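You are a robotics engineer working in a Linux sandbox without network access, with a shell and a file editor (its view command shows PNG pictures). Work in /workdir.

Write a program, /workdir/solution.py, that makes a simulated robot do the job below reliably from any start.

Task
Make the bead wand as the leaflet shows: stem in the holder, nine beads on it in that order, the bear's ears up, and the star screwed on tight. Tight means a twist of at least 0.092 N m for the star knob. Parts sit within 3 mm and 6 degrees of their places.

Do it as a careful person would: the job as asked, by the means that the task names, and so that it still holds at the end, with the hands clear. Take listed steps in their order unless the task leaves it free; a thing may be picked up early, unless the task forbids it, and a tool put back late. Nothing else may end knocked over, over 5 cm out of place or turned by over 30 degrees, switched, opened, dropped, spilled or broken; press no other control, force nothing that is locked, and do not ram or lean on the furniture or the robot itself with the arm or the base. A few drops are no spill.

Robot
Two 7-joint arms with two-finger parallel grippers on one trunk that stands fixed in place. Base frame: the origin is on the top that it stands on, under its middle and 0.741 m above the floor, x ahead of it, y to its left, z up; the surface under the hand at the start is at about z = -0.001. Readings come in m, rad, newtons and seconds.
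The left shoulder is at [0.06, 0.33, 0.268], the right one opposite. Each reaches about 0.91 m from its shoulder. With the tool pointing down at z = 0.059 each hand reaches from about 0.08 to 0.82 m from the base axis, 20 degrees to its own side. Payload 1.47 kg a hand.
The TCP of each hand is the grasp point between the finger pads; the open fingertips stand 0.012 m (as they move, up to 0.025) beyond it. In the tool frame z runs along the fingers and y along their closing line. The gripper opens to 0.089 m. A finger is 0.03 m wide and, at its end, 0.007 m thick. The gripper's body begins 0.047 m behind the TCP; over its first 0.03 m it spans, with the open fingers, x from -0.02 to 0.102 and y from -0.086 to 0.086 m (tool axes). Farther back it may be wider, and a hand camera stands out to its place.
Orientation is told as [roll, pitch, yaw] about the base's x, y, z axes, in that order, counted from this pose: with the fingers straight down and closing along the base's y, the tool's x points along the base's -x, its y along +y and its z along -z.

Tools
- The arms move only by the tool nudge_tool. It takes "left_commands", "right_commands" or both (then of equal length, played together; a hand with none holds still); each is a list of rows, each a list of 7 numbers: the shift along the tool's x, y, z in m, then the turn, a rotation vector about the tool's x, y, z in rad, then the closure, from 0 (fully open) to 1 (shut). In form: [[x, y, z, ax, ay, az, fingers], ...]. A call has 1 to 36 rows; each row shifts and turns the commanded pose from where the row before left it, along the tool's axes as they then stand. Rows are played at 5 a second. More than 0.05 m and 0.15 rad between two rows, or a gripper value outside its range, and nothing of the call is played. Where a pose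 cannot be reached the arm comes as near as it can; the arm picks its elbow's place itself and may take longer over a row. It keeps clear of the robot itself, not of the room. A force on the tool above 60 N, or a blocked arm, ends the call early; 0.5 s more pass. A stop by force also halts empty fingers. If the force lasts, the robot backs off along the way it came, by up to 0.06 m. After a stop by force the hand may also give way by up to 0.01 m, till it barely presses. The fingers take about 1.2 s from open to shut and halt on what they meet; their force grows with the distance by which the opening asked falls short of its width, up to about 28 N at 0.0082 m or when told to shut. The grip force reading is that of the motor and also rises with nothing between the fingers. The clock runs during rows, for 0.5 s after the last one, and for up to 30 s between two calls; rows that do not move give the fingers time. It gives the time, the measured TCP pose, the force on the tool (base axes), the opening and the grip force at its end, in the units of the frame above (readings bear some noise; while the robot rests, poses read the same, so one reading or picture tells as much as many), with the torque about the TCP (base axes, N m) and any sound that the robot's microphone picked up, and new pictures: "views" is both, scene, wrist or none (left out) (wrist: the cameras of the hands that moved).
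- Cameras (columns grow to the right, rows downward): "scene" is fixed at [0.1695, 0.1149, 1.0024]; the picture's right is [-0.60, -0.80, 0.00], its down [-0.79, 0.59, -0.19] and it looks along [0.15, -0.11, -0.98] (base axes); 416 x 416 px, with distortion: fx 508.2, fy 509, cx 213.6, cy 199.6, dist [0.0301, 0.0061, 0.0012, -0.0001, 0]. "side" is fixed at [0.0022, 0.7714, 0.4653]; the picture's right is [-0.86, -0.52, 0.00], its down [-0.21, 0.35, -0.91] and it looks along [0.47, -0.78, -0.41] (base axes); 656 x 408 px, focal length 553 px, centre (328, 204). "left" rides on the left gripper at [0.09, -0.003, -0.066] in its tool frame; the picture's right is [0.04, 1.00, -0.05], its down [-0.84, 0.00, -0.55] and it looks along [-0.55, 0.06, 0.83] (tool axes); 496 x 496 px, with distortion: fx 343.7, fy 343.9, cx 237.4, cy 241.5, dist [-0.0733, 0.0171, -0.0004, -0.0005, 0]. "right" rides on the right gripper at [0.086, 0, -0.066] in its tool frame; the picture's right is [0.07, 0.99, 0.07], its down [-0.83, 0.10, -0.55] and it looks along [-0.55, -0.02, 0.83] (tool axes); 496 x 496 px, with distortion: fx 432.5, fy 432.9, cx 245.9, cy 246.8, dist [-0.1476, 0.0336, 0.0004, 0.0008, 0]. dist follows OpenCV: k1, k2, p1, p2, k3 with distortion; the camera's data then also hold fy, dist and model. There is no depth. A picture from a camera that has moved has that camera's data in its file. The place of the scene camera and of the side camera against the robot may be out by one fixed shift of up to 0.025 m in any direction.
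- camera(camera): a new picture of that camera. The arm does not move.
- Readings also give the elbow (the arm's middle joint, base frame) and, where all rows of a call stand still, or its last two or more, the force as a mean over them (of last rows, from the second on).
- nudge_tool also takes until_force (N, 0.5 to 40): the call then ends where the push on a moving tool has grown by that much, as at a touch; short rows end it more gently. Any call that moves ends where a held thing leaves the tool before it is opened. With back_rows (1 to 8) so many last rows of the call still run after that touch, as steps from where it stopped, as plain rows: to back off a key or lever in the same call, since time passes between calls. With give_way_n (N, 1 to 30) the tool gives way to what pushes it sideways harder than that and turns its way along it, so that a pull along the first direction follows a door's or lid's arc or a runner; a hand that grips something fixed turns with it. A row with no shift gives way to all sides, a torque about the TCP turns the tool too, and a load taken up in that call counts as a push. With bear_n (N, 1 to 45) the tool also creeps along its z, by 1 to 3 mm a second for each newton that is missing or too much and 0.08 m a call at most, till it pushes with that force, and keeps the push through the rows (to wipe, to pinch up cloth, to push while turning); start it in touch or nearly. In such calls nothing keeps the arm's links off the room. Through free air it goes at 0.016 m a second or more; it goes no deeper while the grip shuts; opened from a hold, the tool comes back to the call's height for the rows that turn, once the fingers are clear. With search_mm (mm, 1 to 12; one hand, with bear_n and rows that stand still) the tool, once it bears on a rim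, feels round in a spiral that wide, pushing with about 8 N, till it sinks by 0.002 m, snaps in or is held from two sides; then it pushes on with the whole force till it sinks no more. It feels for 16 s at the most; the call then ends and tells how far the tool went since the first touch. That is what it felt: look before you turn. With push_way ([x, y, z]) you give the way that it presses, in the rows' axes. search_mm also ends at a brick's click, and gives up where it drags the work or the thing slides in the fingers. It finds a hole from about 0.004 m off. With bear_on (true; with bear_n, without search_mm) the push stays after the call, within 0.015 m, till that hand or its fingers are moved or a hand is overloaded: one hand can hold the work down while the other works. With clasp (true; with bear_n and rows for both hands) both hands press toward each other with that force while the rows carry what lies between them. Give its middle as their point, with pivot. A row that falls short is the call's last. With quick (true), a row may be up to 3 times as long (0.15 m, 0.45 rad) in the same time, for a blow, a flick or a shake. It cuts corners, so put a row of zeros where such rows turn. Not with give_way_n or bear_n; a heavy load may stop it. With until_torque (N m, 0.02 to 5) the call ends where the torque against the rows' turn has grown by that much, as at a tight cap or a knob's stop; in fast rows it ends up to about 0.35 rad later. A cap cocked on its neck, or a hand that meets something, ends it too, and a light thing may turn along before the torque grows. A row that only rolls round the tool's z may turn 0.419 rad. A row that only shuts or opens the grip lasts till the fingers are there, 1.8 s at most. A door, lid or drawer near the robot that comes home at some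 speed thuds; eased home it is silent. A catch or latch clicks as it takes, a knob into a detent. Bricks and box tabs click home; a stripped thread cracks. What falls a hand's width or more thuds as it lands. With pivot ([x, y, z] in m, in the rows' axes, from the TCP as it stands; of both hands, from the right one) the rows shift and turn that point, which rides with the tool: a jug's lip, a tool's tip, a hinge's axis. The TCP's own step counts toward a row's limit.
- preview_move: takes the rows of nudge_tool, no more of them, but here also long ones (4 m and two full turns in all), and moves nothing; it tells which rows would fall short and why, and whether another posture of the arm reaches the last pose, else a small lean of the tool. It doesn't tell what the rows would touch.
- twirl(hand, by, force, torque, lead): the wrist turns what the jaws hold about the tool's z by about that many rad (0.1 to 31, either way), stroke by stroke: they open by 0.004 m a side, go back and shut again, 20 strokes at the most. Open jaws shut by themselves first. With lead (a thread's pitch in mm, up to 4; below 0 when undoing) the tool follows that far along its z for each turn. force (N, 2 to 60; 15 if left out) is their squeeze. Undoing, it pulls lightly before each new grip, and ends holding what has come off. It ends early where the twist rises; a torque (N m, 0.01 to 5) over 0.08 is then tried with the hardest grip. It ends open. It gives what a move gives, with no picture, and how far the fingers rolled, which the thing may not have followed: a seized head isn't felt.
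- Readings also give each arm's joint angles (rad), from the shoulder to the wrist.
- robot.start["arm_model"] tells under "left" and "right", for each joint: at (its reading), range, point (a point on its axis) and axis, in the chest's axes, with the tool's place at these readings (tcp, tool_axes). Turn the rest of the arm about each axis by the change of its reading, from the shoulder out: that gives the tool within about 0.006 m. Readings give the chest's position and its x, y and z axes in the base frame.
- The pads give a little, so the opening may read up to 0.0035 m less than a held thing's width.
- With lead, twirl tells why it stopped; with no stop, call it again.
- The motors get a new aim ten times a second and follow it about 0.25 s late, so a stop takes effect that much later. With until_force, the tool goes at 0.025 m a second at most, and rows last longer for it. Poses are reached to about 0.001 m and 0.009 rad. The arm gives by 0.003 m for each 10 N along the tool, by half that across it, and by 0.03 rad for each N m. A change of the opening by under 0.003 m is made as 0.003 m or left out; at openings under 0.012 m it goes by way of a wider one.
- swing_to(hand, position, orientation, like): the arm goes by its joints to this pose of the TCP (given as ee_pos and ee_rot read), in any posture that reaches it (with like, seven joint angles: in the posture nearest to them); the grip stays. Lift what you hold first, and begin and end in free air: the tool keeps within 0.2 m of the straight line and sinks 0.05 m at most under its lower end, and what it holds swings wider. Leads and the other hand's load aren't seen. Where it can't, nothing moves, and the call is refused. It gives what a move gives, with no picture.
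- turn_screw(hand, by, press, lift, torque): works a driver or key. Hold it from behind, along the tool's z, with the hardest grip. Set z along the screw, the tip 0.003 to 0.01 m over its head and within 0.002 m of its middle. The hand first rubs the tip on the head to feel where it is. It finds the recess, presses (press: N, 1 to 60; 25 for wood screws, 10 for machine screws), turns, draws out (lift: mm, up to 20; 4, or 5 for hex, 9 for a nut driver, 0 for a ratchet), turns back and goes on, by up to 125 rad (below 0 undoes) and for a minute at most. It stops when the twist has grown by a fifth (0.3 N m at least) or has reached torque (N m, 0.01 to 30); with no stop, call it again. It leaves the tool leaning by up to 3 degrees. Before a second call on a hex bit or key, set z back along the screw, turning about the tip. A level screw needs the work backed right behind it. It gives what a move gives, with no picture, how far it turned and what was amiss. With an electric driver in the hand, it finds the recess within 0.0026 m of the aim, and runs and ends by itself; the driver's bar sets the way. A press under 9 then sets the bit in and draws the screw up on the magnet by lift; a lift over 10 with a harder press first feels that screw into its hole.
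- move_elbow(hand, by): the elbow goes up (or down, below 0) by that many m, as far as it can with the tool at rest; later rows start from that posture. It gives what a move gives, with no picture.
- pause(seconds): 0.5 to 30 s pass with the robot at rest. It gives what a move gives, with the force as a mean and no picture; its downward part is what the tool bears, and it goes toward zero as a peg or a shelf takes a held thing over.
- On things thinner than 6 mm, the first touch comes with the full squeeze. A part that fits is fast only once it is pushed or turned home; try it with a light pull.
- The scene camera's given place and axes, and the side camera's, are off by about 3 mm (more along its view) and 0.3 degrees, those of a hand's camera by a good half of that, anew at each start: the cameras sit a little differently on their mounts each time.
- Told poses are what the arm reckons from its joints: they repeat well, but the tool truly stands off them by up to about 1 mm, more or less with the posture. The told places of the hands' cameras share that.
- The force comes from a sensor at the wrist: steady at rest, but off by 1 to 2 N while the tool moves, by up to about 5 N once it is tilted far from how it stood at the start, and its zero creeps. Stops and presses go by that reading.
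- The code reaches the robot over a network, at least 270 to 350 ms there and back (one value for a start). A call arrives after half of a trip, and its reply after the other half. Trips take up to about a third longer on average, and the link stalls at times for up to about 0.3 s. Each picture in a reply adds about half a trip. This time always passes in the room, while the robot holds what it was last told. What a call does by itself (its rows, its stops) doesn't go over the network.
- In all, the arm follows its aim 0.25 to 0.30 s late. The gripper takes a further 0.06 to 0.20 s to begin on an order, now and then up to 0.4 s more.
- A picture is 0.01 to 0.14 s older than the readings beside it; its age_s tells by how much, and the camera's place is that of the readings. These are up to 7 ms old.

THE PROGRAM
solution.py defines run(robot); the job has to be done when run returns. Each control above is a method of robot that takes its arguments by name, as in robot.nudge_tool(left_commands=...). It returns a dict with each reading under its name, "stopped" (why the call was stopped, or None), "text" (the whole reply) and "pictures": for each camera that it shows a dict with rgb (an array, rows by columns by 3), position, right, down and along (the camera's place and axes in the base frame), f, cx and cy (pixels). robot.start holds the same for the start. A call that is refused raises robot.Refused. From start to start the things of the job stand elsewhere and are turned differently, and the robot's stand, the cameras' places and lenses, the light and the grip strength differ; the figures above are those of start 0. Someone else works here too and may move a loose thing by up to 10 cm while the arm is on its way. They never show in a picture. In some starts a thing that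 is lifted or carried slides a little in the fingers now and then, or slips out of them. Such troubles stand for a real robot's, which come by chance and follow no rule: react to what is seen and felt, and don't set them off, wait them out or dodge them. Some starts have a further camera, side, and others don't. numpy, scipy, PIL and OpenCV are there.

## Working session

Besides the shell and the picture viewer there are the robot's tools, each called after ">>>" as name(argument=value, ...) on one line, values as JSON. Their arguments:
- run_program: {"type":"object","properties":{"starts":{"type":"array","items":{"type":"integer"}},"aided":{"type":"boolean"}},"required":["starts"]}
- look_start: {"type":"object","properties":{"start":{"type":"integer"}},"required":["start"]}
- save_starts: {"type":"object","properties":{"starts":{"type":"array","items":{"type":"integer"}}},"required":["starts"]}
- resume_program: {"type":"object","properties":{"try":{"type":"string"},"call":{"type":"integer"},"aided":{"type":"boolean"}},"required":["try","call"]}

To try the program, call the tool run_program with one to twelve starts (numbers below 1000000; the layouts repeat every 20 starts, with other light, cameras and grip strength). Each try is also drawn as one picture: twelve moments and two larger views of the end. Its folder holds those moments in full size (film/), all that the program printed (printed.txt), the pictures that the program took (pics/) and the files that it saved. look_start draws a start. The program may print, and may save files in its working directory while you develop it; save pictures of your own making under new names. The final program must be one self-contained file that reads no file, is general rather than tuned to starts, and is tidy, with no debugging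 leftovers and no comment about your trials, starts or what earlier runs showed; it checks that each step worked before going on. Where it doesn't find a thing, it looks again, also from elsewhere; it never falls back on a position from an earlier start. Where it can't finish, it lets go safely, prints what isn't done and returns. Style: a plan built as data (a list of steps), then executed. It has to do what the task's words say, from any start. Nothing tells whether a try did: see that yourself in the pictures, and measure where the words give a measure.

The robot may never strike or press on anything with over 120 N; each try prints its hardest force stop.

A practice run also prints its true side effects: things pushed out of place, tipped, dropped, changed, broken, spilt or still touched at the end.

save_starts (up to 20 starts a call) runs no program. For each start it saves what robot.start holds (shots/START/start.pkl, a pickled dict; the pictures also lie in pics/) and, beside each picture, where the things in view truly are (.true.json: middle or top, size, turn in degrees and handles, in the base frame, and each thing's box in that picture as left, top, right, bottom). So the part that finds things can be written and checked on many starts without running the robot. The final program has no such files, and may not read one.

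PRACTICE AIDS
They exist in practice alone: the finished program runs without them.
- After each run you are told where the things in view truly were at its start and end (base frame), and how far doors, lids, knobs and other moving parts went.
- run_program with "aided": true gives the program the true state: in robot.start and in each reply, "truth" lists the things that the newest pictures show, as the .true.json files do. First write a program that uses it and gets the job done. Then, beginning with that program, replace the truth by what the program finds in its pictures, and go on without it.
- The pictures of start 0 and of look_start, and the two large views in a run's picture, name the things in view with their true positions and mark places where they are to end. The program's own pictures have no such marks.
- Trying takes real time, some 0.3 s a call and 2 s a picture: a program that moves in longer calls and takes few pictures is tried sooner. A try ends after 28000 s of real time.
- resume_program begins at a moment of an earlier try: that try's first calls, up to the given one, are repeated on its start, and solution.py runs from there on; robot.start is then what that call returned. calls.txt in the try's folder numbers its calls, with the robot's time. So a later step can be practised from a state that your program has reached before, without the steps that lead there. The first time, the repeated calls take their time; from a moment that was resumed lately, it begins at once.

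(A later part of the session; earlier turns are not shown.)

```bash
cd /workdir && cat src/40_picture.py src/80_plan.py dev/hooks.py dev/main.py dev/t7.py
```

```text
# ------------------------------------------------------------------------------------------------
# Pictures
# ------------------------------------------------------------------------------------------------

HUES = {"red": 2, "orange": 24, "brown": 22, "yellow": 47, "green": 147, "blue": 208, "purple": 261, "pink": 336}


class Picture:
    """A picture with its camera, its colours balanced so that the table is a grey of brightness 1."""

    def __init__(self, data, shift=0.0, grey=None):
        self.rgb = np.asarray(data["rgb"], np.float32)
        axes = turn(turn_vector(np.array([data["right"], data["down"], data["along"]], float).T))
        self.camera = Pose(np.array(data["position"], float) + axes @ np.broadcast_to(shift, 3), axes)
        self.focal = np.array([data["f"], data.get("fy", data["f"])], float)
        self.centre = np.array([data["cx"], data["cy"]], float)
        self.distortion = np.array(data.get("dist", np.zeros(5)), float)
        self.size = np.array(self.rgb.shape[1::-1])
        coarse = self.rgb[::6, ::6].reshape(-1, 3)
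        plain = coarse[(coarse.max(1) > 45) & (coarse.min(1) > 0.6 * coarse.max(1))]
        self.grey = np.median(plain if len(plain) else coarse, 0) + 1e-3
        balance = self.grey if grey is None else grey * self.grey.mean() / np.mean(grey)
        self.colour = (self.rgb / balance).astype(np.float32)
        smooth = cv2.GaussianBlur(self.colour, (0, 0), 0.8)
        self.hue, self.saturation, self.value = cv2.split(cv2.cvtColor(smooth, cv2.COLOR_RGB2HSV))
        self.light = self.colour @ np.float32([0.3, 0.59, 0.11])
        self.vivid = (self.saturation > 0.27) & (self.saturation * self.value > 0.2)
        self.hidden = np.zeros(self.light.shape, np.uint8)
        self.tool = None

    def depth(self, points):
        return self.camera.into(points)[..., 2]

    def pixel_size(self, point):
        return self.depth(point) / self.focal[0]

    def project(self, points):
        seen = self.camera.into(points)
        x, y = np.moveaxis(np.clip(seen[..., :2] / np.maximum(seen[..., 2:], 1e-3), -50, 50), -1, 0)
        k1, k2, p1, p2, k3 = self.distortion
        r2 = np.minimum(x * x + y * y, 1.6)
        gain = 1 + r2 * (k1 + r2 * (k2 + r2 * k3))
        return self.centre + self.focal * np.stack([x * gain + 2 * p1 * x * y + p2 * (r2 + 2 * x * x),
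                                                    y * gain + p1 * (r2 + 2 * y * y) + 2 * p2 * x * y], -1)

    def rays(self, pixels):
        pixels = np.asarray(pixels, float)
        flat = cv2.undistortPointsIter(((pixels - self.centre) / self.focal).reshape(-1, 1, 2), np.eye(3),
                                       self.distortion, None, None, (cv2.TERM_CRITERIA_COUNT, 12, 0))[:, 0]
        return unit(np.column_stack([flat, np.ones(len(flat))]) @ self.camera.R.T).reshape(*pixels.shape[:-1], 3)

    def on_plane(self, pixels, point, normal=UP):
        rays = self.rays(pixels)
        return self.camera.p + rays * ((point - self.camera.p) @ normal / (rays @ normal))[..., None]

    def inside(self, pixels, border=0):
        return np.all((pixels >= border) & (pixels <= self.size - 1 - border), -1)

    def tinted(self, hue, within):
        return self.vivid & (np.abs(wrap(self.hue - hue, 360)) < within)

    def tint(self, hue):
        """How strongly each pixel has this hue, whether lit or in shade."""
        pure = cv2.cvtColor(np.float32([[[hue % 360, 1, 1]]]), cv2.COLOR_HSV2RGB)[0, 0]
        chroma = self.colour - self.colour.mean(2, keepdims=True)
        along = chroma @ unit(pure - pure.mean())
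        across = np.sqrt(np.maximum((chroma ** 2).sum(2) - along ** 2, 0))
        return 2 * np.maximum(along - 0.6 * across, 0) / (self.colour.mean(2) + 0.6)

    def cover(self, points, grow=0):
        """The pixels that the hull of these points covers."""
        mask, points = np.zeros_like(self.hidden), points[self.depth(points) > 0.005]
        if len(points):
            hull = cv2.convexHull(np.round(self.project(points)).astype(np.int32))
            cv2.fillConvexPoly(mask, hull, 1)
            cv2.polylines(mask, [hull], True, 1, 1 + 2 * grow)
        return mask

    def hide(self, points, grow=0):
        """Marks the hull of these points as a part of the picture that is not to be read."""
        self.hidden |= self.cover(points, grow)

    def hide_balls(self, balls):
        for ball in balls[self.depth(balls[:, :3]) > balls[:, 3]]:
            self.hide(ring(ball[:3], unit(ball[:3] - self.camera.p), ball[3], 12))

    def clear(self, pixels, border=2):
        return self.inside(pixels, border) & (sample(self.hidden, pixels) == 0)


def sample(image, pixels):
    if image.ndim == 3:
        return np.stack([sample(image[..., i], pixels) for i in range(image.shape[2])], -1)
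    values = ndimage.map_coordinates(image, pixels.reshape(-1, 2).T[::-1], float, order=1, mode="nearest")
    return values.reshape(pixels.shape[:-1])


def walk_round(corners):
    """Even steps round a convex polygon: the side of each, how far along it, and the outward normal."""
    sides = np.roll(corners, -1, 0) - corners
    run = np.r_[0, np.cumsum(norm(sides) + 1e-6)]
    marks = np.linspace(0, run[-1], int(np.clip(run[-1] / 2, 12, 200)), endpoint=False)
    side = np.searchsorted(run, marks, "right") - 1
    return side, ((marks - run[side]) / np.diff(run)[side])[:, None], unit(sides[side][:, ::-1] * (1, -1))


def outline(picture, frame, parts):
    """Points on the outline of a thing made of convex parts, in its own axes, and the normals there."""
    spots = [picture.project(frame.out(part)).astype(np.float32) for part in parts]
    hulls = [cv2.convexHull(pixels, returnPoints=False)[:, 0] for pixels in spots]
    points, normals = [], []
    for index, (part, pixels, hull) in enumerate(zip(parts, spots, hulls)):
        side, share, outward = walk_round(pixels[hull].astype(float))
        on = part[hull[side]] * (1 - share) + part[np.roll(hull, -1)[side]] * share
        seen = picture.project(frame.out(on))
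        kept = picture.clear(seen)
        for other in set(range(len(parts))) - {index}:
            kept &= [cv2.pointPolygonTest(spots[other][hulls[other]], tuple(at), True) < -0.5 for at in seen]
        points.append(on[kept])
        normals.append(outward[kept])
    return np.vstack(points), np.vstack(normals)


def edges_near(image, pixels, normals, reach, contrast):
    """How far out along each normal the nearest strong edge lies, and a weight for it."""
    steps = np.arange(-reach - 1, reach + 1.01, 0.5)
    profile = sample(image, pixels[:, None] + steps[:, None] * normals[:, None])
    fall = (profile[:, :-4] - profile[:, 4:]) / 2
    fall = norm(fall) if image.ndim == 3 else np.maximum(fall, 0)
    peak = np.argmax(fall * (1 - 0.3 * (steps[2:-2] / reach) ** 2), 1)
    crest = fall ** 3 * (np.abs(np.arange(fall.shape[1]) - peak[:, None]) <= 3) + 1e-12
    return crest @ steps[2:-2] / crest.sum(1), np.minimum(fall[np.arange(len(peak)), peak] / contrast, 1) ** 2


def fit_outlines(views, place, guess, leeway, reaches=(6, 4, 2.5, 2), contrast=0.04, bleed=0.0):
    """Moves a thing until its outlines lie on the edges seen.

    Each view is a picture, an image, and the parts that make an outline. A plain image falls off outward
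    across the outline; one in colour just changes there. place(values) is the thing's frame, and edges
    may all lie about `bleed` pixels too far out. Gives the values, and the share of the outlines found.
    """
    guess, leeway = np.r_[guess, 0.0], np.r_[leeway, bleed]
    change, found = np.zeros(len(guess)), 0.0
    for reach in reaches:
        frame, edges = place((guess + change * leeway)[:-1]), []
        for picture, image, parts in views:
            points, normals = outline(picture, frame, parts)
            pixels = picture.project(frame.out(points))
            offset, weight = edges_near(image, pixels, normals, reach, contrast)
            edges.append((picture, points, normals, (pixels * normals).sum(1) + offset, weight))
        weights = np.concatenate([edge[-1] for edge in edges])
        if len(weights) < 10:
            return guess[:-1], 0.0

        def misses(change):
            values = guess + change * leeway
            frame = place(values[:-1])
            return values[-1] + np.concatenate([(picture.project(frame.out(points)) * normals).sum(1) - goal
                                                for picture, points, normals, goal, _ in edges])

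        change = optimize.least_squares(lambda change: np.r_[misses(change) * weights, np.tile(change / 4, 16)],
                                        change, loss="cauchy", f_scale=reach / 4, max_nfev=20).x
        found = np.mean((np.abs(misses(change)) < 1.2) & (weights > 0.3))
    return (guess + change * leeway)[:-1], found


def slab(corners, low, high):
    """A prism over corners (x, y) from one z to another."""
    return np.array([(x, y, z) for x, y in corners for z in (low, high)])


def finger_parts(opening):
    """Pad, blade and back of both fingers, in tool axes."""
    half, tip = opening / 2, fingertip(opening)
    arc = np.linspace(0, np.pi / 2, 4)
    parts = []
    for side in (-1, 1):
        for width, end, corner, inner, outer in ((0.014, tip - 0.0012, 0.003, 0, 0.002),
                                                 (FINGER_HALF_WIDTH, tip, FINGER_CORNER, 0.002, 0.007),
                                                 (0.01, tip - 0.0067, 0.006, 0.007, 0.0125)):
            rounded = np.column_stack([width - corner + corner * np.cos(arc), end - corner + corner * np.sin(arc)])
            edge = np.vstack([rounded, (width, tip - 0.04)])
            parts.append(slab([*edge, *edge * (-1, 1)], side * (half + inner), side * (half + outer))[:, [0, 2, 1]])
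    return parts


def camera_shift(data, mount):
    """How far a hand's camera truly sits from its given place, in its own axes, from the open fingers."""
    picture = Picture(data)
    picture.camera = mount
    tip = fingertip(FULL_OPENING)
    picture.hide(slab(itertools.product((-0.03, 0.016), (-0.1, 0.1)), tip - 0.05, tip - 0.03))
    moved, found = fit_outlines([(picture, -np.sqrt(picture.light), finger_parts(FULL_OPENING))],
                                lambda p: Pose(p, np.eye(3)), np.zeros(3), [0.004] * 3, (14, 10, 6, 3, 2, 2))
    return found, -moved @ mount.R


# ------------------------------------------------------------------------------------------------
# The plan
# ------------------------------------------------------------------------------------------------

@dataclass
class Step:
    """Something to do, and a look that tells whether it is done; a step with none checks itself."""
    name: str
    action: object
    check: object = None
    arguments: tuple = ()
    attempts: int = 6


def make_plan(job):
    return [Step("read the leaflet", job.read_leaflet, attempts=2),
            Step("find the holder", job.bench.find_holder, attempts=3),
            Step("look over the bench", job.bench.survey),
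            Step("put the stem in the holder", job.seat_stem, job.bench.stem_stands),
            *(Step(f"thread bead {number + 1}", job.thread_bead, job.bead_sits, (number,))
              for number in range(len(BEAD_PANELS))),
            Step("start the star on its thread", job.start_star, job.bench.star_on_rod),
            Step("screw the star tight", job.tighten_star),
            Step("take the hands away", job.clear_hands)]


def attempt(name, action, *arguments):
    """Runs an action, and tells whether it went through."""
    try:
        return action(*arguments) is not False
    except Trouble as trouble:
        print(f"{name}: {trouble}")
        return False


def carry_out(job, step):
    for _ in range(step.attempts):
        done = attempt(step.name, step.action, *step.arguments)
        attempt("letting go", job.let_go)
        if attempt(step.name, step.check, *step.arguments) if step.check else done:
            return True
    return False


def run(robot):
    job = Job(robot)
    plan = make_plan(job)
    for index, step in enumerate(plan):
        if not carry_out(job, step):
            attempt("taking the hands away", job.clear_hands)
            print("Not done: " + "; ".join(rest.name for rest in plan[index:]))
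            return
    print("The bead wand is finished.")

# ---- development hooks ----
import pickle, time
np.set_printoptions(precision=4,suppress=True,linewidth=170)
class Spy:
    def __init__(s,robot,verbose=True):
        s._r=robot;s.start=robot.start;s.Refused=robot.Refused;s.log=[];s.truth=list(robot.start.get('truth') or []);s.n=0;s.verbose=verbose;s.tag='';s.last={}
    def __getattr__(s,name):
        f=getattr(s._r,name)
        def g(**k):
            try: r=f(**k)
            except s.Refused as e:
                print('   !! refused',name,e);raise
            s.n+=1
            if r.get('truth'): s.truth=r['truth']
            s.last.update({a:b for a,b in r.items() if a not in('pictures','truth')})
            s.log.append(dict(n=s.n,name=name,args=k,reply=r,tag=s.tag,last=dict(s.last)))
            extra=[l for l in r['text'].split('\n') if not l.startswith(('left_','right_','chest','time','taken','left joints allow','right joints allow','stops so far','hardest'))]
            if s.verbose and (extra or r['stopped']): print(f'   [{s.n}] {name}',' | '.join(extra)[:400])
            return r
        return g
    def save(s): pickle.dump(dict(start=s.start,log=s.log,fits=_fits),open('log.pkl','wb'))
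_fits=[]
_fit_outlines=fit_outlines
def fit_outlines(views,place,guess,leeway,*a,**k):
    v,f=_fit_outlines(views,place,guess,leeway,*a,**k)
    import sys
    rec=dict(by=sys._getframe(1).f_code.co_name,values=v,guess=np.array(guess),found=f,views=[])
    for P,im,parts in views:
        rec['views'].append((float(P.rgb[::7,::7].sum()),[P.project(place(x).out(outline(P,place(x),parts)[0])) for x in (np.array(guess,float),v)]))
    _fits.append(rec);return v,f
_run=run;_carry=carry_out;_spy=None;_job=None;_notes=[]
def note(*a): _notes.append(f'[{_spy.n}] '+' '.join(str(x) for x in a))
def carry_out(job,step):
    global _job
    _job=job;_spy.tag=step.name;r=_carry(job,step);note('STEP',step.name,r,_spy.last.get('time'));return r
def trace(cls,name,fmt):
    f=getattr(cls,name)
    def g(self,*a,**k):
        old=_spy.tag;_spy.tag=name
        try: r=f(self,*a,**k)
        finally: _spy.tag=old
        if fmt: note(name,fmt(self,a,r))
        return r
    setattr(cls,name,g)
def mm(v): return np.round(np.asarray(v)*1e3,1).tolist()
def true_near(p,word=''):
    T=[t for t in _spy.truth if word in t['name']]
    return min(T,key=lambda t:norm(t['centre']-p)) if T else None
def held_txt(J,a,r):
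    h=J.held;F=J.body.pose(h.hand)@h.hold;c=F.out(UP*.1*J.bench.scale) if h.thing.kind=='stem' else F.p
    t=true_near(c,'stem' if h.thing.kind=='stem' else '')
    return f"{h.thing.kind} hold {mm(h.hold.p)} lean {np.degrees(upright_lean(h.hold.R[:,2])):.1f} found {_fits[-1]['found']:.2f} open {J.body.opening(h.hand)}"+(f" err {mm((c-t['centre'])@J.body.pose(h.hand).R)} tilt {np.degrees(np.arccos(np.clip(F.R[2,2],-1,1))):.0f} true {t['tilt']}" if t else '')
trace(Job,'measure_held',held_txt);trace(Job,'measure_held_stem',held_txt)
trace(Job,'take',lambda J,a,r:f"{a[0]} {r.hand} cost {r.way.cost:.1f} at {mm(r.thing.place)} axis {r.thing.axis.round(2)} hold {mm(r.hold.p)} w {r.width} table {J.room.table:.4f}")
trace(Job,'bring_to_rod',lambda J,a,r:mm(J.body.pose(J.held.hand).p-r.p));trace(Job,'pull_star_tight',lambda J,a,r:(r,[e['last'][a[0]+'_wrist_torque'][2] for e in _spy.log[-30:]]));trace(Bench,'star_on_rod',lambda B,a,r:r and (mm(r.place-B.tip),round(np.degrees(bearing(r.frame.R[:,0]))),[(t['centre'],t['yaw'],t['tilt']) for t in _spy.truth if 'star' in t['name'] or 'stem' in t['name']]));trace(Job,'turn_over',None);trace(Job,'insert_stem',None);trace(Job,'let_go',None)
trace(Bench,'measure_tip',lambda B,a,r:f"{mm(r-B.tips[0])} n {len(B.tips)} last {mm(B.tips[-1]-B.tips[0])}")
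trace(Bench,'find_holder',lambda B,a,r:f"{mm(B.socket.p)} scale {B.scale:.3f} table {B.room.table:.4f} found {_fits[-1]['found']:.2f}")
trace(Bench,'read_leaflet',lambda B,a,r:r);trace(Bench,'examine',lambda B,a,r:(a[0],r and mm(r.place)));trace(Bench,'bead_sits',lambda B,a,r:r)
trace(Bench,'stem_stands',lambda B,a,r:(r,mm(_fits[-1]['values']-_fits[-1]['guess']),round(_fits[-1]['found'],2)))
def run(robot):
    global _spy
    _spy=Spy(robot,verbose=False)
    try: _run(_spy)
    finally:
        for e in _spy.log:
            r=e['reply'];extra=[l for l in r['text'].split('\n') if not l.startswith(('left_','right_','chest','time','taken','left joints allow','right joints allow','stops so far','hardest'))]
            if extra: _notes.append(f"[{e['n']}]    ({e['tag']}) {e['name']} "+' | '.join(extra)[:220].replace('; the commanded pose now lies on the row\'s line, as far along as the tool got',''))
        _notes.sort(key=lambda l:int(l[1:l.index(']')]));open('notes.txt','w').write('\n'.join(_notes)+'\n');_spy.save()
from common import *
exec(src())
items=pickle.load(open('/tmp/held.pkl','rb'))
def pic(a):
    P=Picture(a['data'],a['shift'],a['grey']);P.hidden=a['hidden'];P.tool=Pose(*a['tool']);return P
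def spot_hole(picture, near, axis, scale):
    rings = np.array([ring(0, axis, radius * scale, 20) for radius in np.arange(0.0021, 0.0062, 0.0004)])
    image = np.log(cv2.GaussianBlur(picture.light, (0, 0), 0.7) + 0.05)
    for span, count in ((0.004, 25), (0.0003, 7)):
        offsets = list(itertools.product(np.linspace(-span, span, count), repeat=2))
        places = near + offsets @ ring(0, axis, 1, 4)[:2]
        steps = np.diff(sample(image, picture.project(places[:, None, None] + rings)), axis=1)
        score = (np.tanh(steps / 0.06).mean(2) ** 4).sum(1)
        near = places[score.argmax()]
    return near, score.max()
if __name__=='__main__':
  res={};ims=[];lab=[]
  for a in items:
    if a['kind']=='star': continue
    P=pic(a);s=a['scale'];sh=SHAPES[a['kind']];l=a['lean'];ax=np.array([np.sin(l),0,-np.cos(l)]);hold=Pose(a['h0'],np.column_stack([np.cross(EY,ax),EY,ax]));F=P.tool@hold
    top,sc=spot_hole(P,F.out(UP*sh.foot*s),F.R[:,2],s);top=P.tool.into(top);h1=Pose(top-ax*sh.foot*s,hold.R)
    image=np.log(P.colour+.3) if a['kind']=='white' else P.tint(HUES[a['kind']])
    v,f=fit_outlines([(P,image,[sh.parts[0]*s])],lambda v:P.tool@h1.shifted(hold.R[:,:2]@v),np.zeros(2),[.002,.001],(6,4,2.5,2),.02,bleed=1)
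    e=(h1.p-a['true'])@hold.R*1e3
    res.setdefault(a['kind'],[]).append((sc,f,*v*1e3,*e[:2]))
    if norm(v)>.0005 or a['tilt'] or norm(e[:2])>1.7:
        ims.append(draw(P,[P.project(P.tool.out(ring(top,ax,.0031*s))),P.project((P.tool@h1.shifted(hold.R[:,:2]@v)).out(ring(0,UP,sh.half_width*s)))],P.project(F.p),55,165,.7));lab.append(f"{a['tilt']} {v[0]*1e3:.1f},{v[1]*1e3:.1f} e{e[0]:.1f},{e[1]:.1f}")
  for k,r in res.items(): r=np.array(r);print(k,len(r),'min',r[:,:2].min(0).round(2),'mean',r.mean(0).round(2),'sd',r[:,2:].std(0).round(2))
  sheet(ims[:40],8,'/workdir/out/s.png',lab[:40]);print(len(ims))
```

```bash
cd /workdir && cat src/50_parts.py
```

```text
# ------------------------------------------------------------------------------------------------
# The kit. Its sizes are those of a kit whose stem is 0.2 m long; the true scale is measured.
# ------------------------------------------------------------------------------------------------

STEM_LENGTH = 0.2
HANDLE_LENGTH = 0.0615
HANDLE_RADIUS = 0.00693
SHOULDER = 0.0653
ROD_RADIUS = 0.0018
HOLDER_HEIGHT = 0.0315
SOCKET_DEPTH = 0.0245
FLANGE_HEIGHT = 0.005
FLANGE_RADIUS = 0.0275
BOSS_RADIUS = 0.015
SOCKET_RADIUS = 0.0084
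HUB_RADIUS = 0.0064
STAR_CENTRE = 0.024
STAR_RADIUS = 0.0166
STAR_THICKNESS = 0.010


def hexagon(radius):
    return heading(np.arange(6) * np.pi / 3) * radius


def lathe(*profile):
    """Points on a round body with the given (radius, height) pairs."""
    return np.vstack([ring(UP * height, UP, radius, 32) for radius, height in profile])


def ball(radius):
    heights = np.linspace(-0.8, 0.8, 11)
    return lathe(*zip(radius * np.sqrt(1 - heights ** 2), radius * heights))


def star_parts():
    """The hub and the five points, about the star's middle; its faces look along y."""
    parts = [lathe((HUB_RADIUS, -STAR_CENTRE), (HUB_RADIUS, -0.011))]
    for point in np.pi / 2 + np.arange(5) * 2 * np.pi / 5:
        directions = heading(point + np.array([0, -1, -0.04, 0.04, 1]) * np.pi / 5)[:, :2]
        corners = directions * np.array([0, 0.51, 0.95, 0.95, 0.51])[:, None]
        parts.append(slab(corners * STAR_RADIUS, -STAR_THICKNESS / 2, STAR_THICKNESS / 2)[:, [0, 2, 1]])
    return parts


@dataclass(frozen=True, eq=False)
class Shape:
    """Convex parts about the middle, the half width that is gripped, and the reach down, up and all round."""
    parts: list
    half_width: float
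    foot: float
    top: float
    reach: float


ROUND = Shape([ball(0.009)], 0.009, 0.0072, 0.0072, 0.009)
BEAR = Shape([ball(0.012)], 0.012, 0.0096, 0.0096, 0.0125)
RING = Shape([lathe((0.0078, -0.0048), (0.0085, -0.004), (0.0085, 0.004), (0.0078, 0.0048))],
             0.0085, 0.0048, 0.0048, 0.0095)
CUBE = Shape([np.vstack([np.array(signs) * (0.0064 + 0.0008 * np.eye(3))
                         for signs in itertools.product((-1, 1), repeat=3)])], 0.0072, 0.0072, 0.0072, 0.0105)
STAR = Shape(star_parts(), STAR_THICKNESS / 2, STAR_CENTRE, STAR_RADIUS, 0.024)
HANDLE = np.vstack([hexagon(0.0058), slab(hexagon(HANDLE_RADIUS)[:, :2], 0.001, HANDLE_LENGTH)])
COLLAR = lathe((0.0053, HANDLE_LENGTH), (0.0053, SHOULDER))
REST_HEIGHT = 0.0166
REST = [((-0.015, -0.03, 0.0), (0.015, -0.012, 0.134)), ((-0.015, -0.03, 0.011), (0.015, -0.002, 0.019)),
        ((-0.015, -0.03, 0.053), (0.015, -0.002, 0.061)), ((-0.015, -0.03, 0.111), (0.015, 0.003, 0.12))]
SHAPES = {"white": RING, "brown": BEAR, "red": CUBE, "yellow": CUBE, "blue": CUBE,
          "orange": ROUND, "green": ROUND, "purple": ROUND, "pink": ROUND, "star": STAR}


@dataclass(eq=False)
class Thing:
    """A bead, known by its colour, or the star, or the stem; its z runs up the finished wand."""
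    kind: str
    frame: Pose
    hue: float

    @property
    def shape(self):
        return SHAPES[self.kind]

    @property
    def place(self):
        return self.frame.p

    @property
    def axis(self):
        return self.frame.R[:, 2]

    @property
    def upright(self):
        return self.axis[2] > 0.95


def blobs(mask, least):
    """The connected patches of a mask with their holes filled, each as an array of pixels."""
    labels, _ = ndimage.label(ndimage.binary_fill_holes(ndimage.binary_opening(mask)))
    for index, (rows, columns) in enumerate(ndimage.find_objects(labels), 1):
        pixels = np.argwhere(labels[rows, columns] == index)[:, ::-1] + (columns.start, rows.start)
        if len(pixels) >= least:
            yield pixels


def hue_of(picture, pixels):
    """The prevailing hue of the vivid ones among these pixels."""
    columns, rows = np.clip(np.round(pixels).astype(int), 0, picture.size - 1).T
    weight = picture.vivid[rows, columns] * picture.saturation[rows, columns]
    return np.degrees(np.angle(weight @ np.exp(1j * np.radians(picture.hue[rows, columns])))) % 360


HUE_BANDS = {"pink": (312, 351), "red": (346, 374), "orange": (9, 35), "yellow": (35, 68),
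             "green": (115, 175), "blue": (188, 230), "purple": (240, 290)}


def coloured_blobs(picture, least):
    for colour, (low, high) in HUE_BANDS.items():
        for pixels in blobs(picture.tinted((low + high) / 2, (high - low) / 2), least):
            yield colour, pixels


# ------------------------------------------------------------------------------------------------
# The leaflet. Places on it count in widths, to the right and up from the middle of its lower edge.
# ------------------------------------------------------------------------------------------------

LEAFLET_SLOPE = np.radians(60)
LEAFLET_HEIGHT = 0.72
PANELS = np.array([(-0.381 + 0.1897 * (i % 4), 0.526 - 0.2035 * (i // 4)) for i in range(12)])
BEAD_PANELS = PANELS[1:10]
LEAFLET_MARKS = [("yellow", (0.013, 0.146)), ("yellow", (0.383, 0.628)), ("pink", (0.383, 0.17))]


def on_leaflet(stand, spots, table):
    """Where spots on the leaflet lie; stand is its x, y, the bearing that it is read along, and its width."""
    x, y, yaw, width = np.moveaxis(np.asarray(stand, float), -1, 0)
    spots, ahead = np.asarray(spots, float), heading(yaw)
    upward = ahead * np.cos(LEAFLET_SLOPE) + UP * np.sin(LEAFLET_SLOPE)
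    origin = np.stack([x, y, np.full_like(x, table + 0.003)], -1)
    return origin + width[..., None] * (spots[..., :1] * np.cross(ahead, UP) + spots[..., 1:] * upward)


def find_leaflet(picture, table):
    """How many of the leaflet's drawings the picture shows, and how the leaflet stands."""
    seen = [(colour, pixels.mean(0), np.sqrt(len(pixels))) for colour, pixels in coloured_blobs(picture, 90)
            if picture.inside(pixels, 1).all()]
    if len(seen) < 4:
        return 0, None
    colours, middles, sizes = (np.array(column) for column in zip(*seen))
    spots = np.vstack([BEAD_PANELS, [spot for _, spot in LEAFLET_MARKS]])
    allowed = np.array([colours != ""] * 9 + [colours == colour for colour, _ in LEAFLET_MARKS])

    def misses(stands):
        points = on_leaflet(stands[:, None], spots, table)
        widths = stands[:, 3, None, None] / np.maximum(picture.pixel_size(points), 1e-5)[..., None]
        apart = norm(picture.project(points)[:, :, None] - middles) / widths
        return np.where(allowed & (sizes / widths > 0.04) & (sizes / widths < 0.14), apart, 1.0)

    stands = []
    for yaw, width, spot in itertools.product(np.arange(-0.6, 0.61, 0.05), np.arange(0.37, 0.48, 0.025), BEAD_PANELS):
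        offset = on_leaflet((0, 0, yaw, width), spot, table)
        stands += [(*(at - offset)[:2], yaw, width) for at in picture.on_plane(middles, offset)]
    stands = np.array([stand for stand in stands if 0.25 < stand[0] < 0.75 and abs(stand[1]) < 0.45])
    if not len(stands):
        return 0, None
    stand = stands[np.argmax(np.maximum(0, 1 - (misses(stands).min(2) / 0.05) ** 2).sum(1))]
    for bound in (0.05, 0.025):
        apart = misses(stand[None])[0]
        used = apart.min(1) < bound
        if used.sum() < 4:
            return 0, None
        goals = middles[apart.argmin(1)[used]]
        stand = optimize.least_squares(lambda s: (picture.project(on_leaflet(s, spots[used], table)) - goals).ravel(),
                                       stand, loss="soft_l1").x
    return int((misses(stand[None])[0].min(1) < 0.025).sum()), stand


def read_panel(picture, stand, panel, table):
    """The kind of bead that a panel shows, or None where the picture doesn't tell."""
    def pixels(offsets):
        return picture.project(on_leaflet(stand, panel + np.array(list(offsets)), table))

    def grid(xs, ys):
        return pixels(itertools.product(xs, ys))

    if not picture.clear(grid((-0.07, 0, 0.07), (-0.05, 0, 0.05))).all():
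        return None
    middle = grid(np.linspace(-0.033, 0.033, 9), np.linspace(-0.033, 0.003, 7))
    paper = np.median(sample(picture.colour, grid((-0.072, 0.072), np.linspace(-0.03, 0.03, 9))), 0)
    inks = cv2.cvtColor(np.float32([sample(picture.colour, middle) / paper]), cv2.COLOR_RGB2HSV)[0]
    coloured = inks[:, 1] > 0.25
    if coloured.mean() < 0.1:
        return "white" if np.median(inks[:, 2]) > 1.04 else None
    if coloured.mean() < 0.35:
        return None
    hue = np.degrees(np.angle(np.exp(1j * np.radians(inks[coloured, 0])).sum()))
    corners = sample(picture.colour, grid((-0.037, 0.037), (-0.037, 0.037))) / paper
    sides = sample(picture.colour, grid((-0.049, 0.049), (-0.005, 0.005))) / paper
    square = np.ptp(corners, axis=1).mean() > np.ptp(sides, axis=1).mean()
    muzzle = np.mean(inks[:, 1] < 0.6 * np.percentile(inks[:, 1], 85)) > 0.15
    shape = BEAR if muzzle else CUBE if square else ROUND
    return min(HUES, key=lambda kind: abs(wrap(HUES[kind] - hue, 360)) + 15 * (SHAPES[kind] is not shape))


def leaflet_solid(stand, table):
    corners = on_leaflet(stand, [(-0.51, 0), (0.51, 0), (0, LEAFLET_HEIGHT)], table)
    ahead = heading(stand[2])
    right, face = np.cross(ahead, UP), UP * np.cos(LEAFLET_SLOPE) - ahead * np.sin(LEAFLET_SLOPE)
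    return Solid(np.array([-right, right, UP, face]), corners[[0, 1, 2, 0]] + 0.003 * face)


# ------------------------------------------------------------------------------------------------
# Finding the parts
# ------------------------------------------------------------------------------------------------

def pale_blobs(picture, table):
    """The plain patches that are lighter than the table round them and end at a sharp edge."""
    span = int(0.035 * picture.focal[0] / (picture.camera.p[2] - table)) * 2 + 1
    light = cv2.GaussianBlur(picture.light, (0, 0), 1.0)
    around = cv2.medianBlur(np.clip(light * 100, 0, 255).astype(np.uint8), int(np.clip(span, 15, 201))) / 100
    for pixels in blobs((light > 1.1 * around + 0.02) & (picture.saturation < 0.25), 40):
        if len(pixels) < 5000:
            rim, normals = along_edge(cv2.convexHull(pixels)[:, 0].astype(float))
            if np.percentile(sample(light, rim - 2 * normals) / sample(light, rim + 2.5 * normals), 25) > 1.12:
                yield "white", pixels


def along_edge(corners):
    """Evenly spaced points on a convex polygon, and the outward normals there."""
    side, share, normals = walk_round(corners)
    return corners[side] * (1 - share) + np.roll(corners, -1, 0)[side] * share, normals


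def spot_things(picture, table, scale):
    """The beads and the star that a picture shows whole on the table."""
    things = []
    for kind, pixels in sorted([*coloured_blobs(picture, 40), *pale_blobs(picture, table)], key=lambda b: -len(b[1])):
        ray = picture.rays(pixels.mean(0))
        if ray[2] > -0.5 or not picture.inside(pixels, 1).all() or picture.clear(pixels).mean() < 0.99:
            continue
        place = picture.on_plane(pixels.mean(0), UP * (table + 0.008))
        facing = picture.on_plane(cv2.convexHull(pixels)[:, 0], place, ray) - place
        facing = np.float32(facing @ ring(0, ray, 1, 4)[:2].T * 1000 / scale)
        width, span = 2 * np.sqrt(cv2.contourArea(facing) / np.pi), 2 * cv2.minEnclosingCircle(facing)[1]
        solid = len(pixels) / max(cv2.contourArea(cv2.convexHull(pixels)), 1)
        hue = hue_of(picture, pixels)
        if kind in ("pink", "red"):
            strength = np.median(picture.saturation[pixels[:, 1], pixels[:, 0]])
            kind = "red" if (strength - 0.56) / 0.1 + wrap(hue - 350, 360) / 8 > 0 else "pink"
        if kind in ("red", "orange") and width > 21:
            kind = "brown"
        if kind == "yellow" and span > 28.5:
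            kind = "star"
        least, most = {"star": (19, 45), "brown": (21, 29), "white": (11, 22)}.get(kind, (13, 22))
        slim, full = (1.8, 0.6) if kind == "star" else (1.55, 0.85)
        if (least < width < most and span < slim * width and solid > full
                and all(norm(level(place - other.place)) > 0.01 for other in things)):
            height = scale * (HUB_RADIUS if kind == "star" else SHAPES[kind].foot)
            things.append(Thing(kind, Pose(picture.on_plane(pixels.mean(0), UP * (table + height)), np.eye(3)), hue))
    return things


def lying(place, angle, pitch=0.0):
    """The frame of a thing whose z points along a bearing, with its x level and its y up."""
    along, across = slanted(angle, np.pi / 2 - pitch), heading(angle + np.pi / 2)
    return Pose(np.asarray(place), np.column_stack([across, np.cross(along, across), along]))


def spot_stem(picture, table):
    """The frame of the lying stem and the hue of its pink handle, or None."""
    for pixels in blobs(picture.tinted(336, 24), 150):
        if not picture.clear(pixels, 1).all() or picture.rays(pixels.mean(0))[2] > -0.5:
            continue
        points = picture.on_plane(pixels, UP * (table + REST_HEIGHT))
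        middle = points.mean(0)
        _, spread, axes = np.linalg.svd(points - middle, full_matrices=False)
        length, width = spread[:2] * np.sqrt(12 / len(points))
        if 0.05 < length < 0.095 and 0.009 < width < 0.026:
            collar_and_rest = [(length / 2 + 0.003, 0)] * 4 + list(
                itertools.product(length * np.linspace(0.7, 1.3, 6), (-0.008, 0.008)))
            colour = [sample(picture.saturation * picture.tinted(35, 30),
                             picture.project(middle + way * np.array(collar_and_rest) @ axes[:2])).sum()
                      for way in (1, -1)]
            along = axes[0] * (1 if colour[0] > colour[1] else -1)
            return lying(middle - along * length / 2, bearing(along)), hue_of(picture, pixels)
    return None


def fit_stem(pictures, stem, hue, scale, rise=0.0):
    """The frame of the lying stem, up to `rise` higher or lower than thought, and the share of edges found."""
    views = [(picture, picture.tint(hue), [HANDLE * scale]) for picture in pictures]
    values, found = fit_outlines(views, lambda values: lying(values[:3], values[3]), [*stem.p, bearing(stem.R[:, 2])],
                                 [0.02, 0.02, rise, 0.3], (16, 12, 8, 4, 2), bleed=1)
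    return lying(values[:3], values[3]), found


def slid(hold, about, values):
    """A held thing's frame after a slide along the tool's axes and a turn between the pads."""
    return hold.turned(EY * values[3], hold.out(about)).shifted(values[:3])


def fit_held_stem(picture, hold, hue, scale):
    """Where the stem is in the fingers, from its collar and the end of its handle."""
    picture.hidden[:] = 0
    shaded = copy.copy(picture)
    shaded.hidden = picture.cover((picture.tool @ hold).out(scale * lathe((0.011, 0.036), (0.016, 0.07))))
    views = [(shaded, picture.tint(hue), [HANDLE * scale]), (picture, picture.tint(48), [COLLAR * scale])]
    values, found = fit_outlines(views, lambda values: picture.tool @ slid(hold, UP * 0.04, values), np.zeros(4),
                                 [0.0003, 0.0003, 0.004, 0.1], (14, 10, 6, 3, 2), bleed=1)
    return slid(hold, UP * 0.04, values), found


def stances(shape):
    """The ways of resting on the table that differ in outline: axes, and the height of the middle."""
    turns = {CUBE: bearings(12)[:3], STAR: bearings(12)[:6]}.get(shape, [0.0])
    result = [(turn(UP * angle), shape.foot) for angle in turns]
    if shape is STAR:
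        result += [(lying(0, angle, -0.05).R, 0.0056) for angle in bearings(15)]
    if shape is RING:
        result += [(lying(0, angle).R, shape.half_width) for angle in bearings(12)[:6]]
    return result


def fit_thing(picture, thing, table, scale, options):
    """A thing on the table in that stance which fits its outline best, and the share of edges found."""
    image = np.log(picture.colour + 0.3) if thing.kind == "white" else picture.tint(thing.hue)
    parts = [part * scale for part in thing.shape.parts]
    best = (thing, 0.0)
    for axes, height in options:
        def place(values):
            return Pose(np.r_[values[:2], table + height * scale], turn(UP * values[2]) @ axes)

        bulk = axes @ np.mean([part.mean(0) for part in parts], 0)
        start = picture.on_plane(picture.project(thing.place), UP * (table + height * scale) + bulk) - bulk
        values, found = fit_outlines([(picture, image, parts)], place, [*start[:2], 0], [0.01, 0.01, 2], bleed=0.6)
        if found > best[1] + 0.02:
            best = (Thing(thing.kind, place(values), thing.hue), found)
    return best


def hole_contrast(picture, thing, axis, scale):
    """How clearly the picture shows the dark mouth of a hole that runs through a bead along this axis."""
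    facing = axis @ unit(picture.camera.p - thing.place)
    if abs(facing) < 0.4:
        return 0.0
    mouth = thing.place + np.sign(facing) * axis * thing.shape.foot * scale
    inner, outer = (sample(picture.value, picture.project(ring(mouth, axis, radius * scale, 10)))
                    for radius in (0.001, 0.0044))
    return max(0.0, 1 - inner.mean() / np.percentile(outer, 20))


def fit_held_bead(picture, thing, hold, scale):
    """Where a bead is in the fingers, from its outline and the rim of its hole."""
    image, shape = np.sqrt(picture.colour), thing.shape
    views = [(picture, image, [part * scale for part in shape.parts])]
    values, found = fit_outlines(views, lambda shift: picture.tool @ hold.shifted(shift), np.zeros(3),
                                 [0.002, 0.0003, 0.002], (12, 8, 5, 3, 2), 0.02, bleed=1)
    return hold.shifted(values), found


def spot_tip(picture, near):
    """The line of sight to the glinting end of the rod, or None."""
    size = 0.0008 / picture.pixel_size(near)
    pale = np.log(picture.colour.min(2) + 0.2)
    offsets = np.array(list(itertools.product(np.linspace(-6, 6, 61), repeat=2))) * size
    pixels = picture.project(near) + offsets[norm(offsets) <= 6 * size]
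    pixels = pixels[picture.clear(pixels, 8)]
    if not len(pixels):
        return None
    pale = cv2.GaussianBlur(pale, (0, 0), 0.5 * size)
    around = sample(pale, pixels[:, None] + 2.1 * size * heading(bearings(12))[:, :2])
    glint = sample(pale, pixels) - around.mean(1) - 0.5 * around.std(1)
    return picture.rays(pixels[glint.argmax()]) if glint.max() > 0.12 else None


def shows_colour(picture, kind, centre, radius):
    """Whether the picture has a bead's colour all over that disc."""
    toward = unit(picture.camera.p - centre)
    pixels = picture.project(np.vstack([ring(centre, toward, share * radius, 24) for share in (0.35, 0.55, 0.7, 0.8)]))
    coloured = picture.saturation > 0.22
    if kind == "white":
        return sample(coloured.astype(np.uint8), pixels).mean() < 0.2
    return sample((coloured & (np.abs(wrap(picture.hue - HUES[kind], 360)) < 24)).astype(np.uint8), pixels).mean() > 0.45


def holder_score(picture, places, scale):
    """How much the picture looks like the holder at each of these places on the table."""
    light, score = np.log(cv2.GaussianBlur(picture.light, (0, 0), 0.8) + 0.05), 0
    around = heading(np.linspace(0, 2 * np.pi, 24, endpoint=False))
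    for radius, height in ((FLANGE_RADIUS, FLANGE_HEIGHT), (BOSS_RADIUS, HOLDER_HEIGHT), (0.0072, HOLDER_HEIGHT)):
        steps = radius + np.array([-0.002, 0, 0.002])[:, None, None, None]
        pixels = picture.project(places[:, None] + scale * (UP * height + around * steps))
        shades = sample(light, pixels)
        step = shades[0] - shades[2] if radius == FLANGE_RADIUS else np.ptp(shades, axis=0)
        plain = picture.clear(pixels[1]) & (sample(picture.saturation, pixels[0]) < 0.25)
        score = score + np.mean(np.clip(step / 0.25, -1, 1) * plain, 1) * (2 if radius == FLANGE_RADIUS else 1)
    return score / 4


def spot_holder(picture, near, within):
    """The likeliest place and scale of the holder near a place on the table, and how sure that is."""
    best = (-1.0, near, 1.0)
    for span, step in ((within, 0.003), (0.004, 0.001)):
        offsets = np.arange(-span, span + 1e-6, step)
        places = best[1] + np.array(list(itertools.product(offsets, offsets, [0])))
        places = places[picture.clear(picture.project(places))]
        for scale in np.arange(0.96, 1.27, 0.06) if len(places) else ():
            scores = holder_score(picture, places, scale)
            if scores.max() > best[0]:
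                best = (scores.max(), places[scores.argmax()], scale)
    return best


def fit_holder(pictures, foot, scale):
    """The middle of the socket's mouth, the bearing of its corners, the scale, and the share of edges found."""
    def place(values):
        return Pose(values[:3], turn(UP * values[3]) * values[4])

    rims = [[ring(0, UP, BOSS_RADIUS - 0.0005)], [ring(UP * (FLANGE_HEIGHT - HOLDER_HEIGHT), UP, FLANGE_RADIUS)]]
    views = [(picture, picture.light, rim) for picture in pictures for rim in rims]
    values, _ = fit_outlines(views, place, [*(foot + UP * HOLDER_HEIGHT * scale), 0, scale], [0.01] * 3 + [1, 0.2],
                             (10, 8, 5, 3))
    angles = np.radians(np.arange(0, 360, 5))
    circle = values[:3] + heading(angles) * 0.94 * SOCKET_RADIUS * values[4]
    shade = sum(sample(picture.light, picture.project(circle)) for picture in pictures)
    values[3] = np.angle(-shade @ np.exp(6j * angles)) / 6
    views += [(picture, -picture.light, [hexagon(SOCKET_RADIUS)]) for picture in pictures]
    values, found = fit_outlines(views, place, values, [0.01] * 3 + [1, 0.2], (2.5, 2, 2))
    return values[:3], values[3], values[4], found
```

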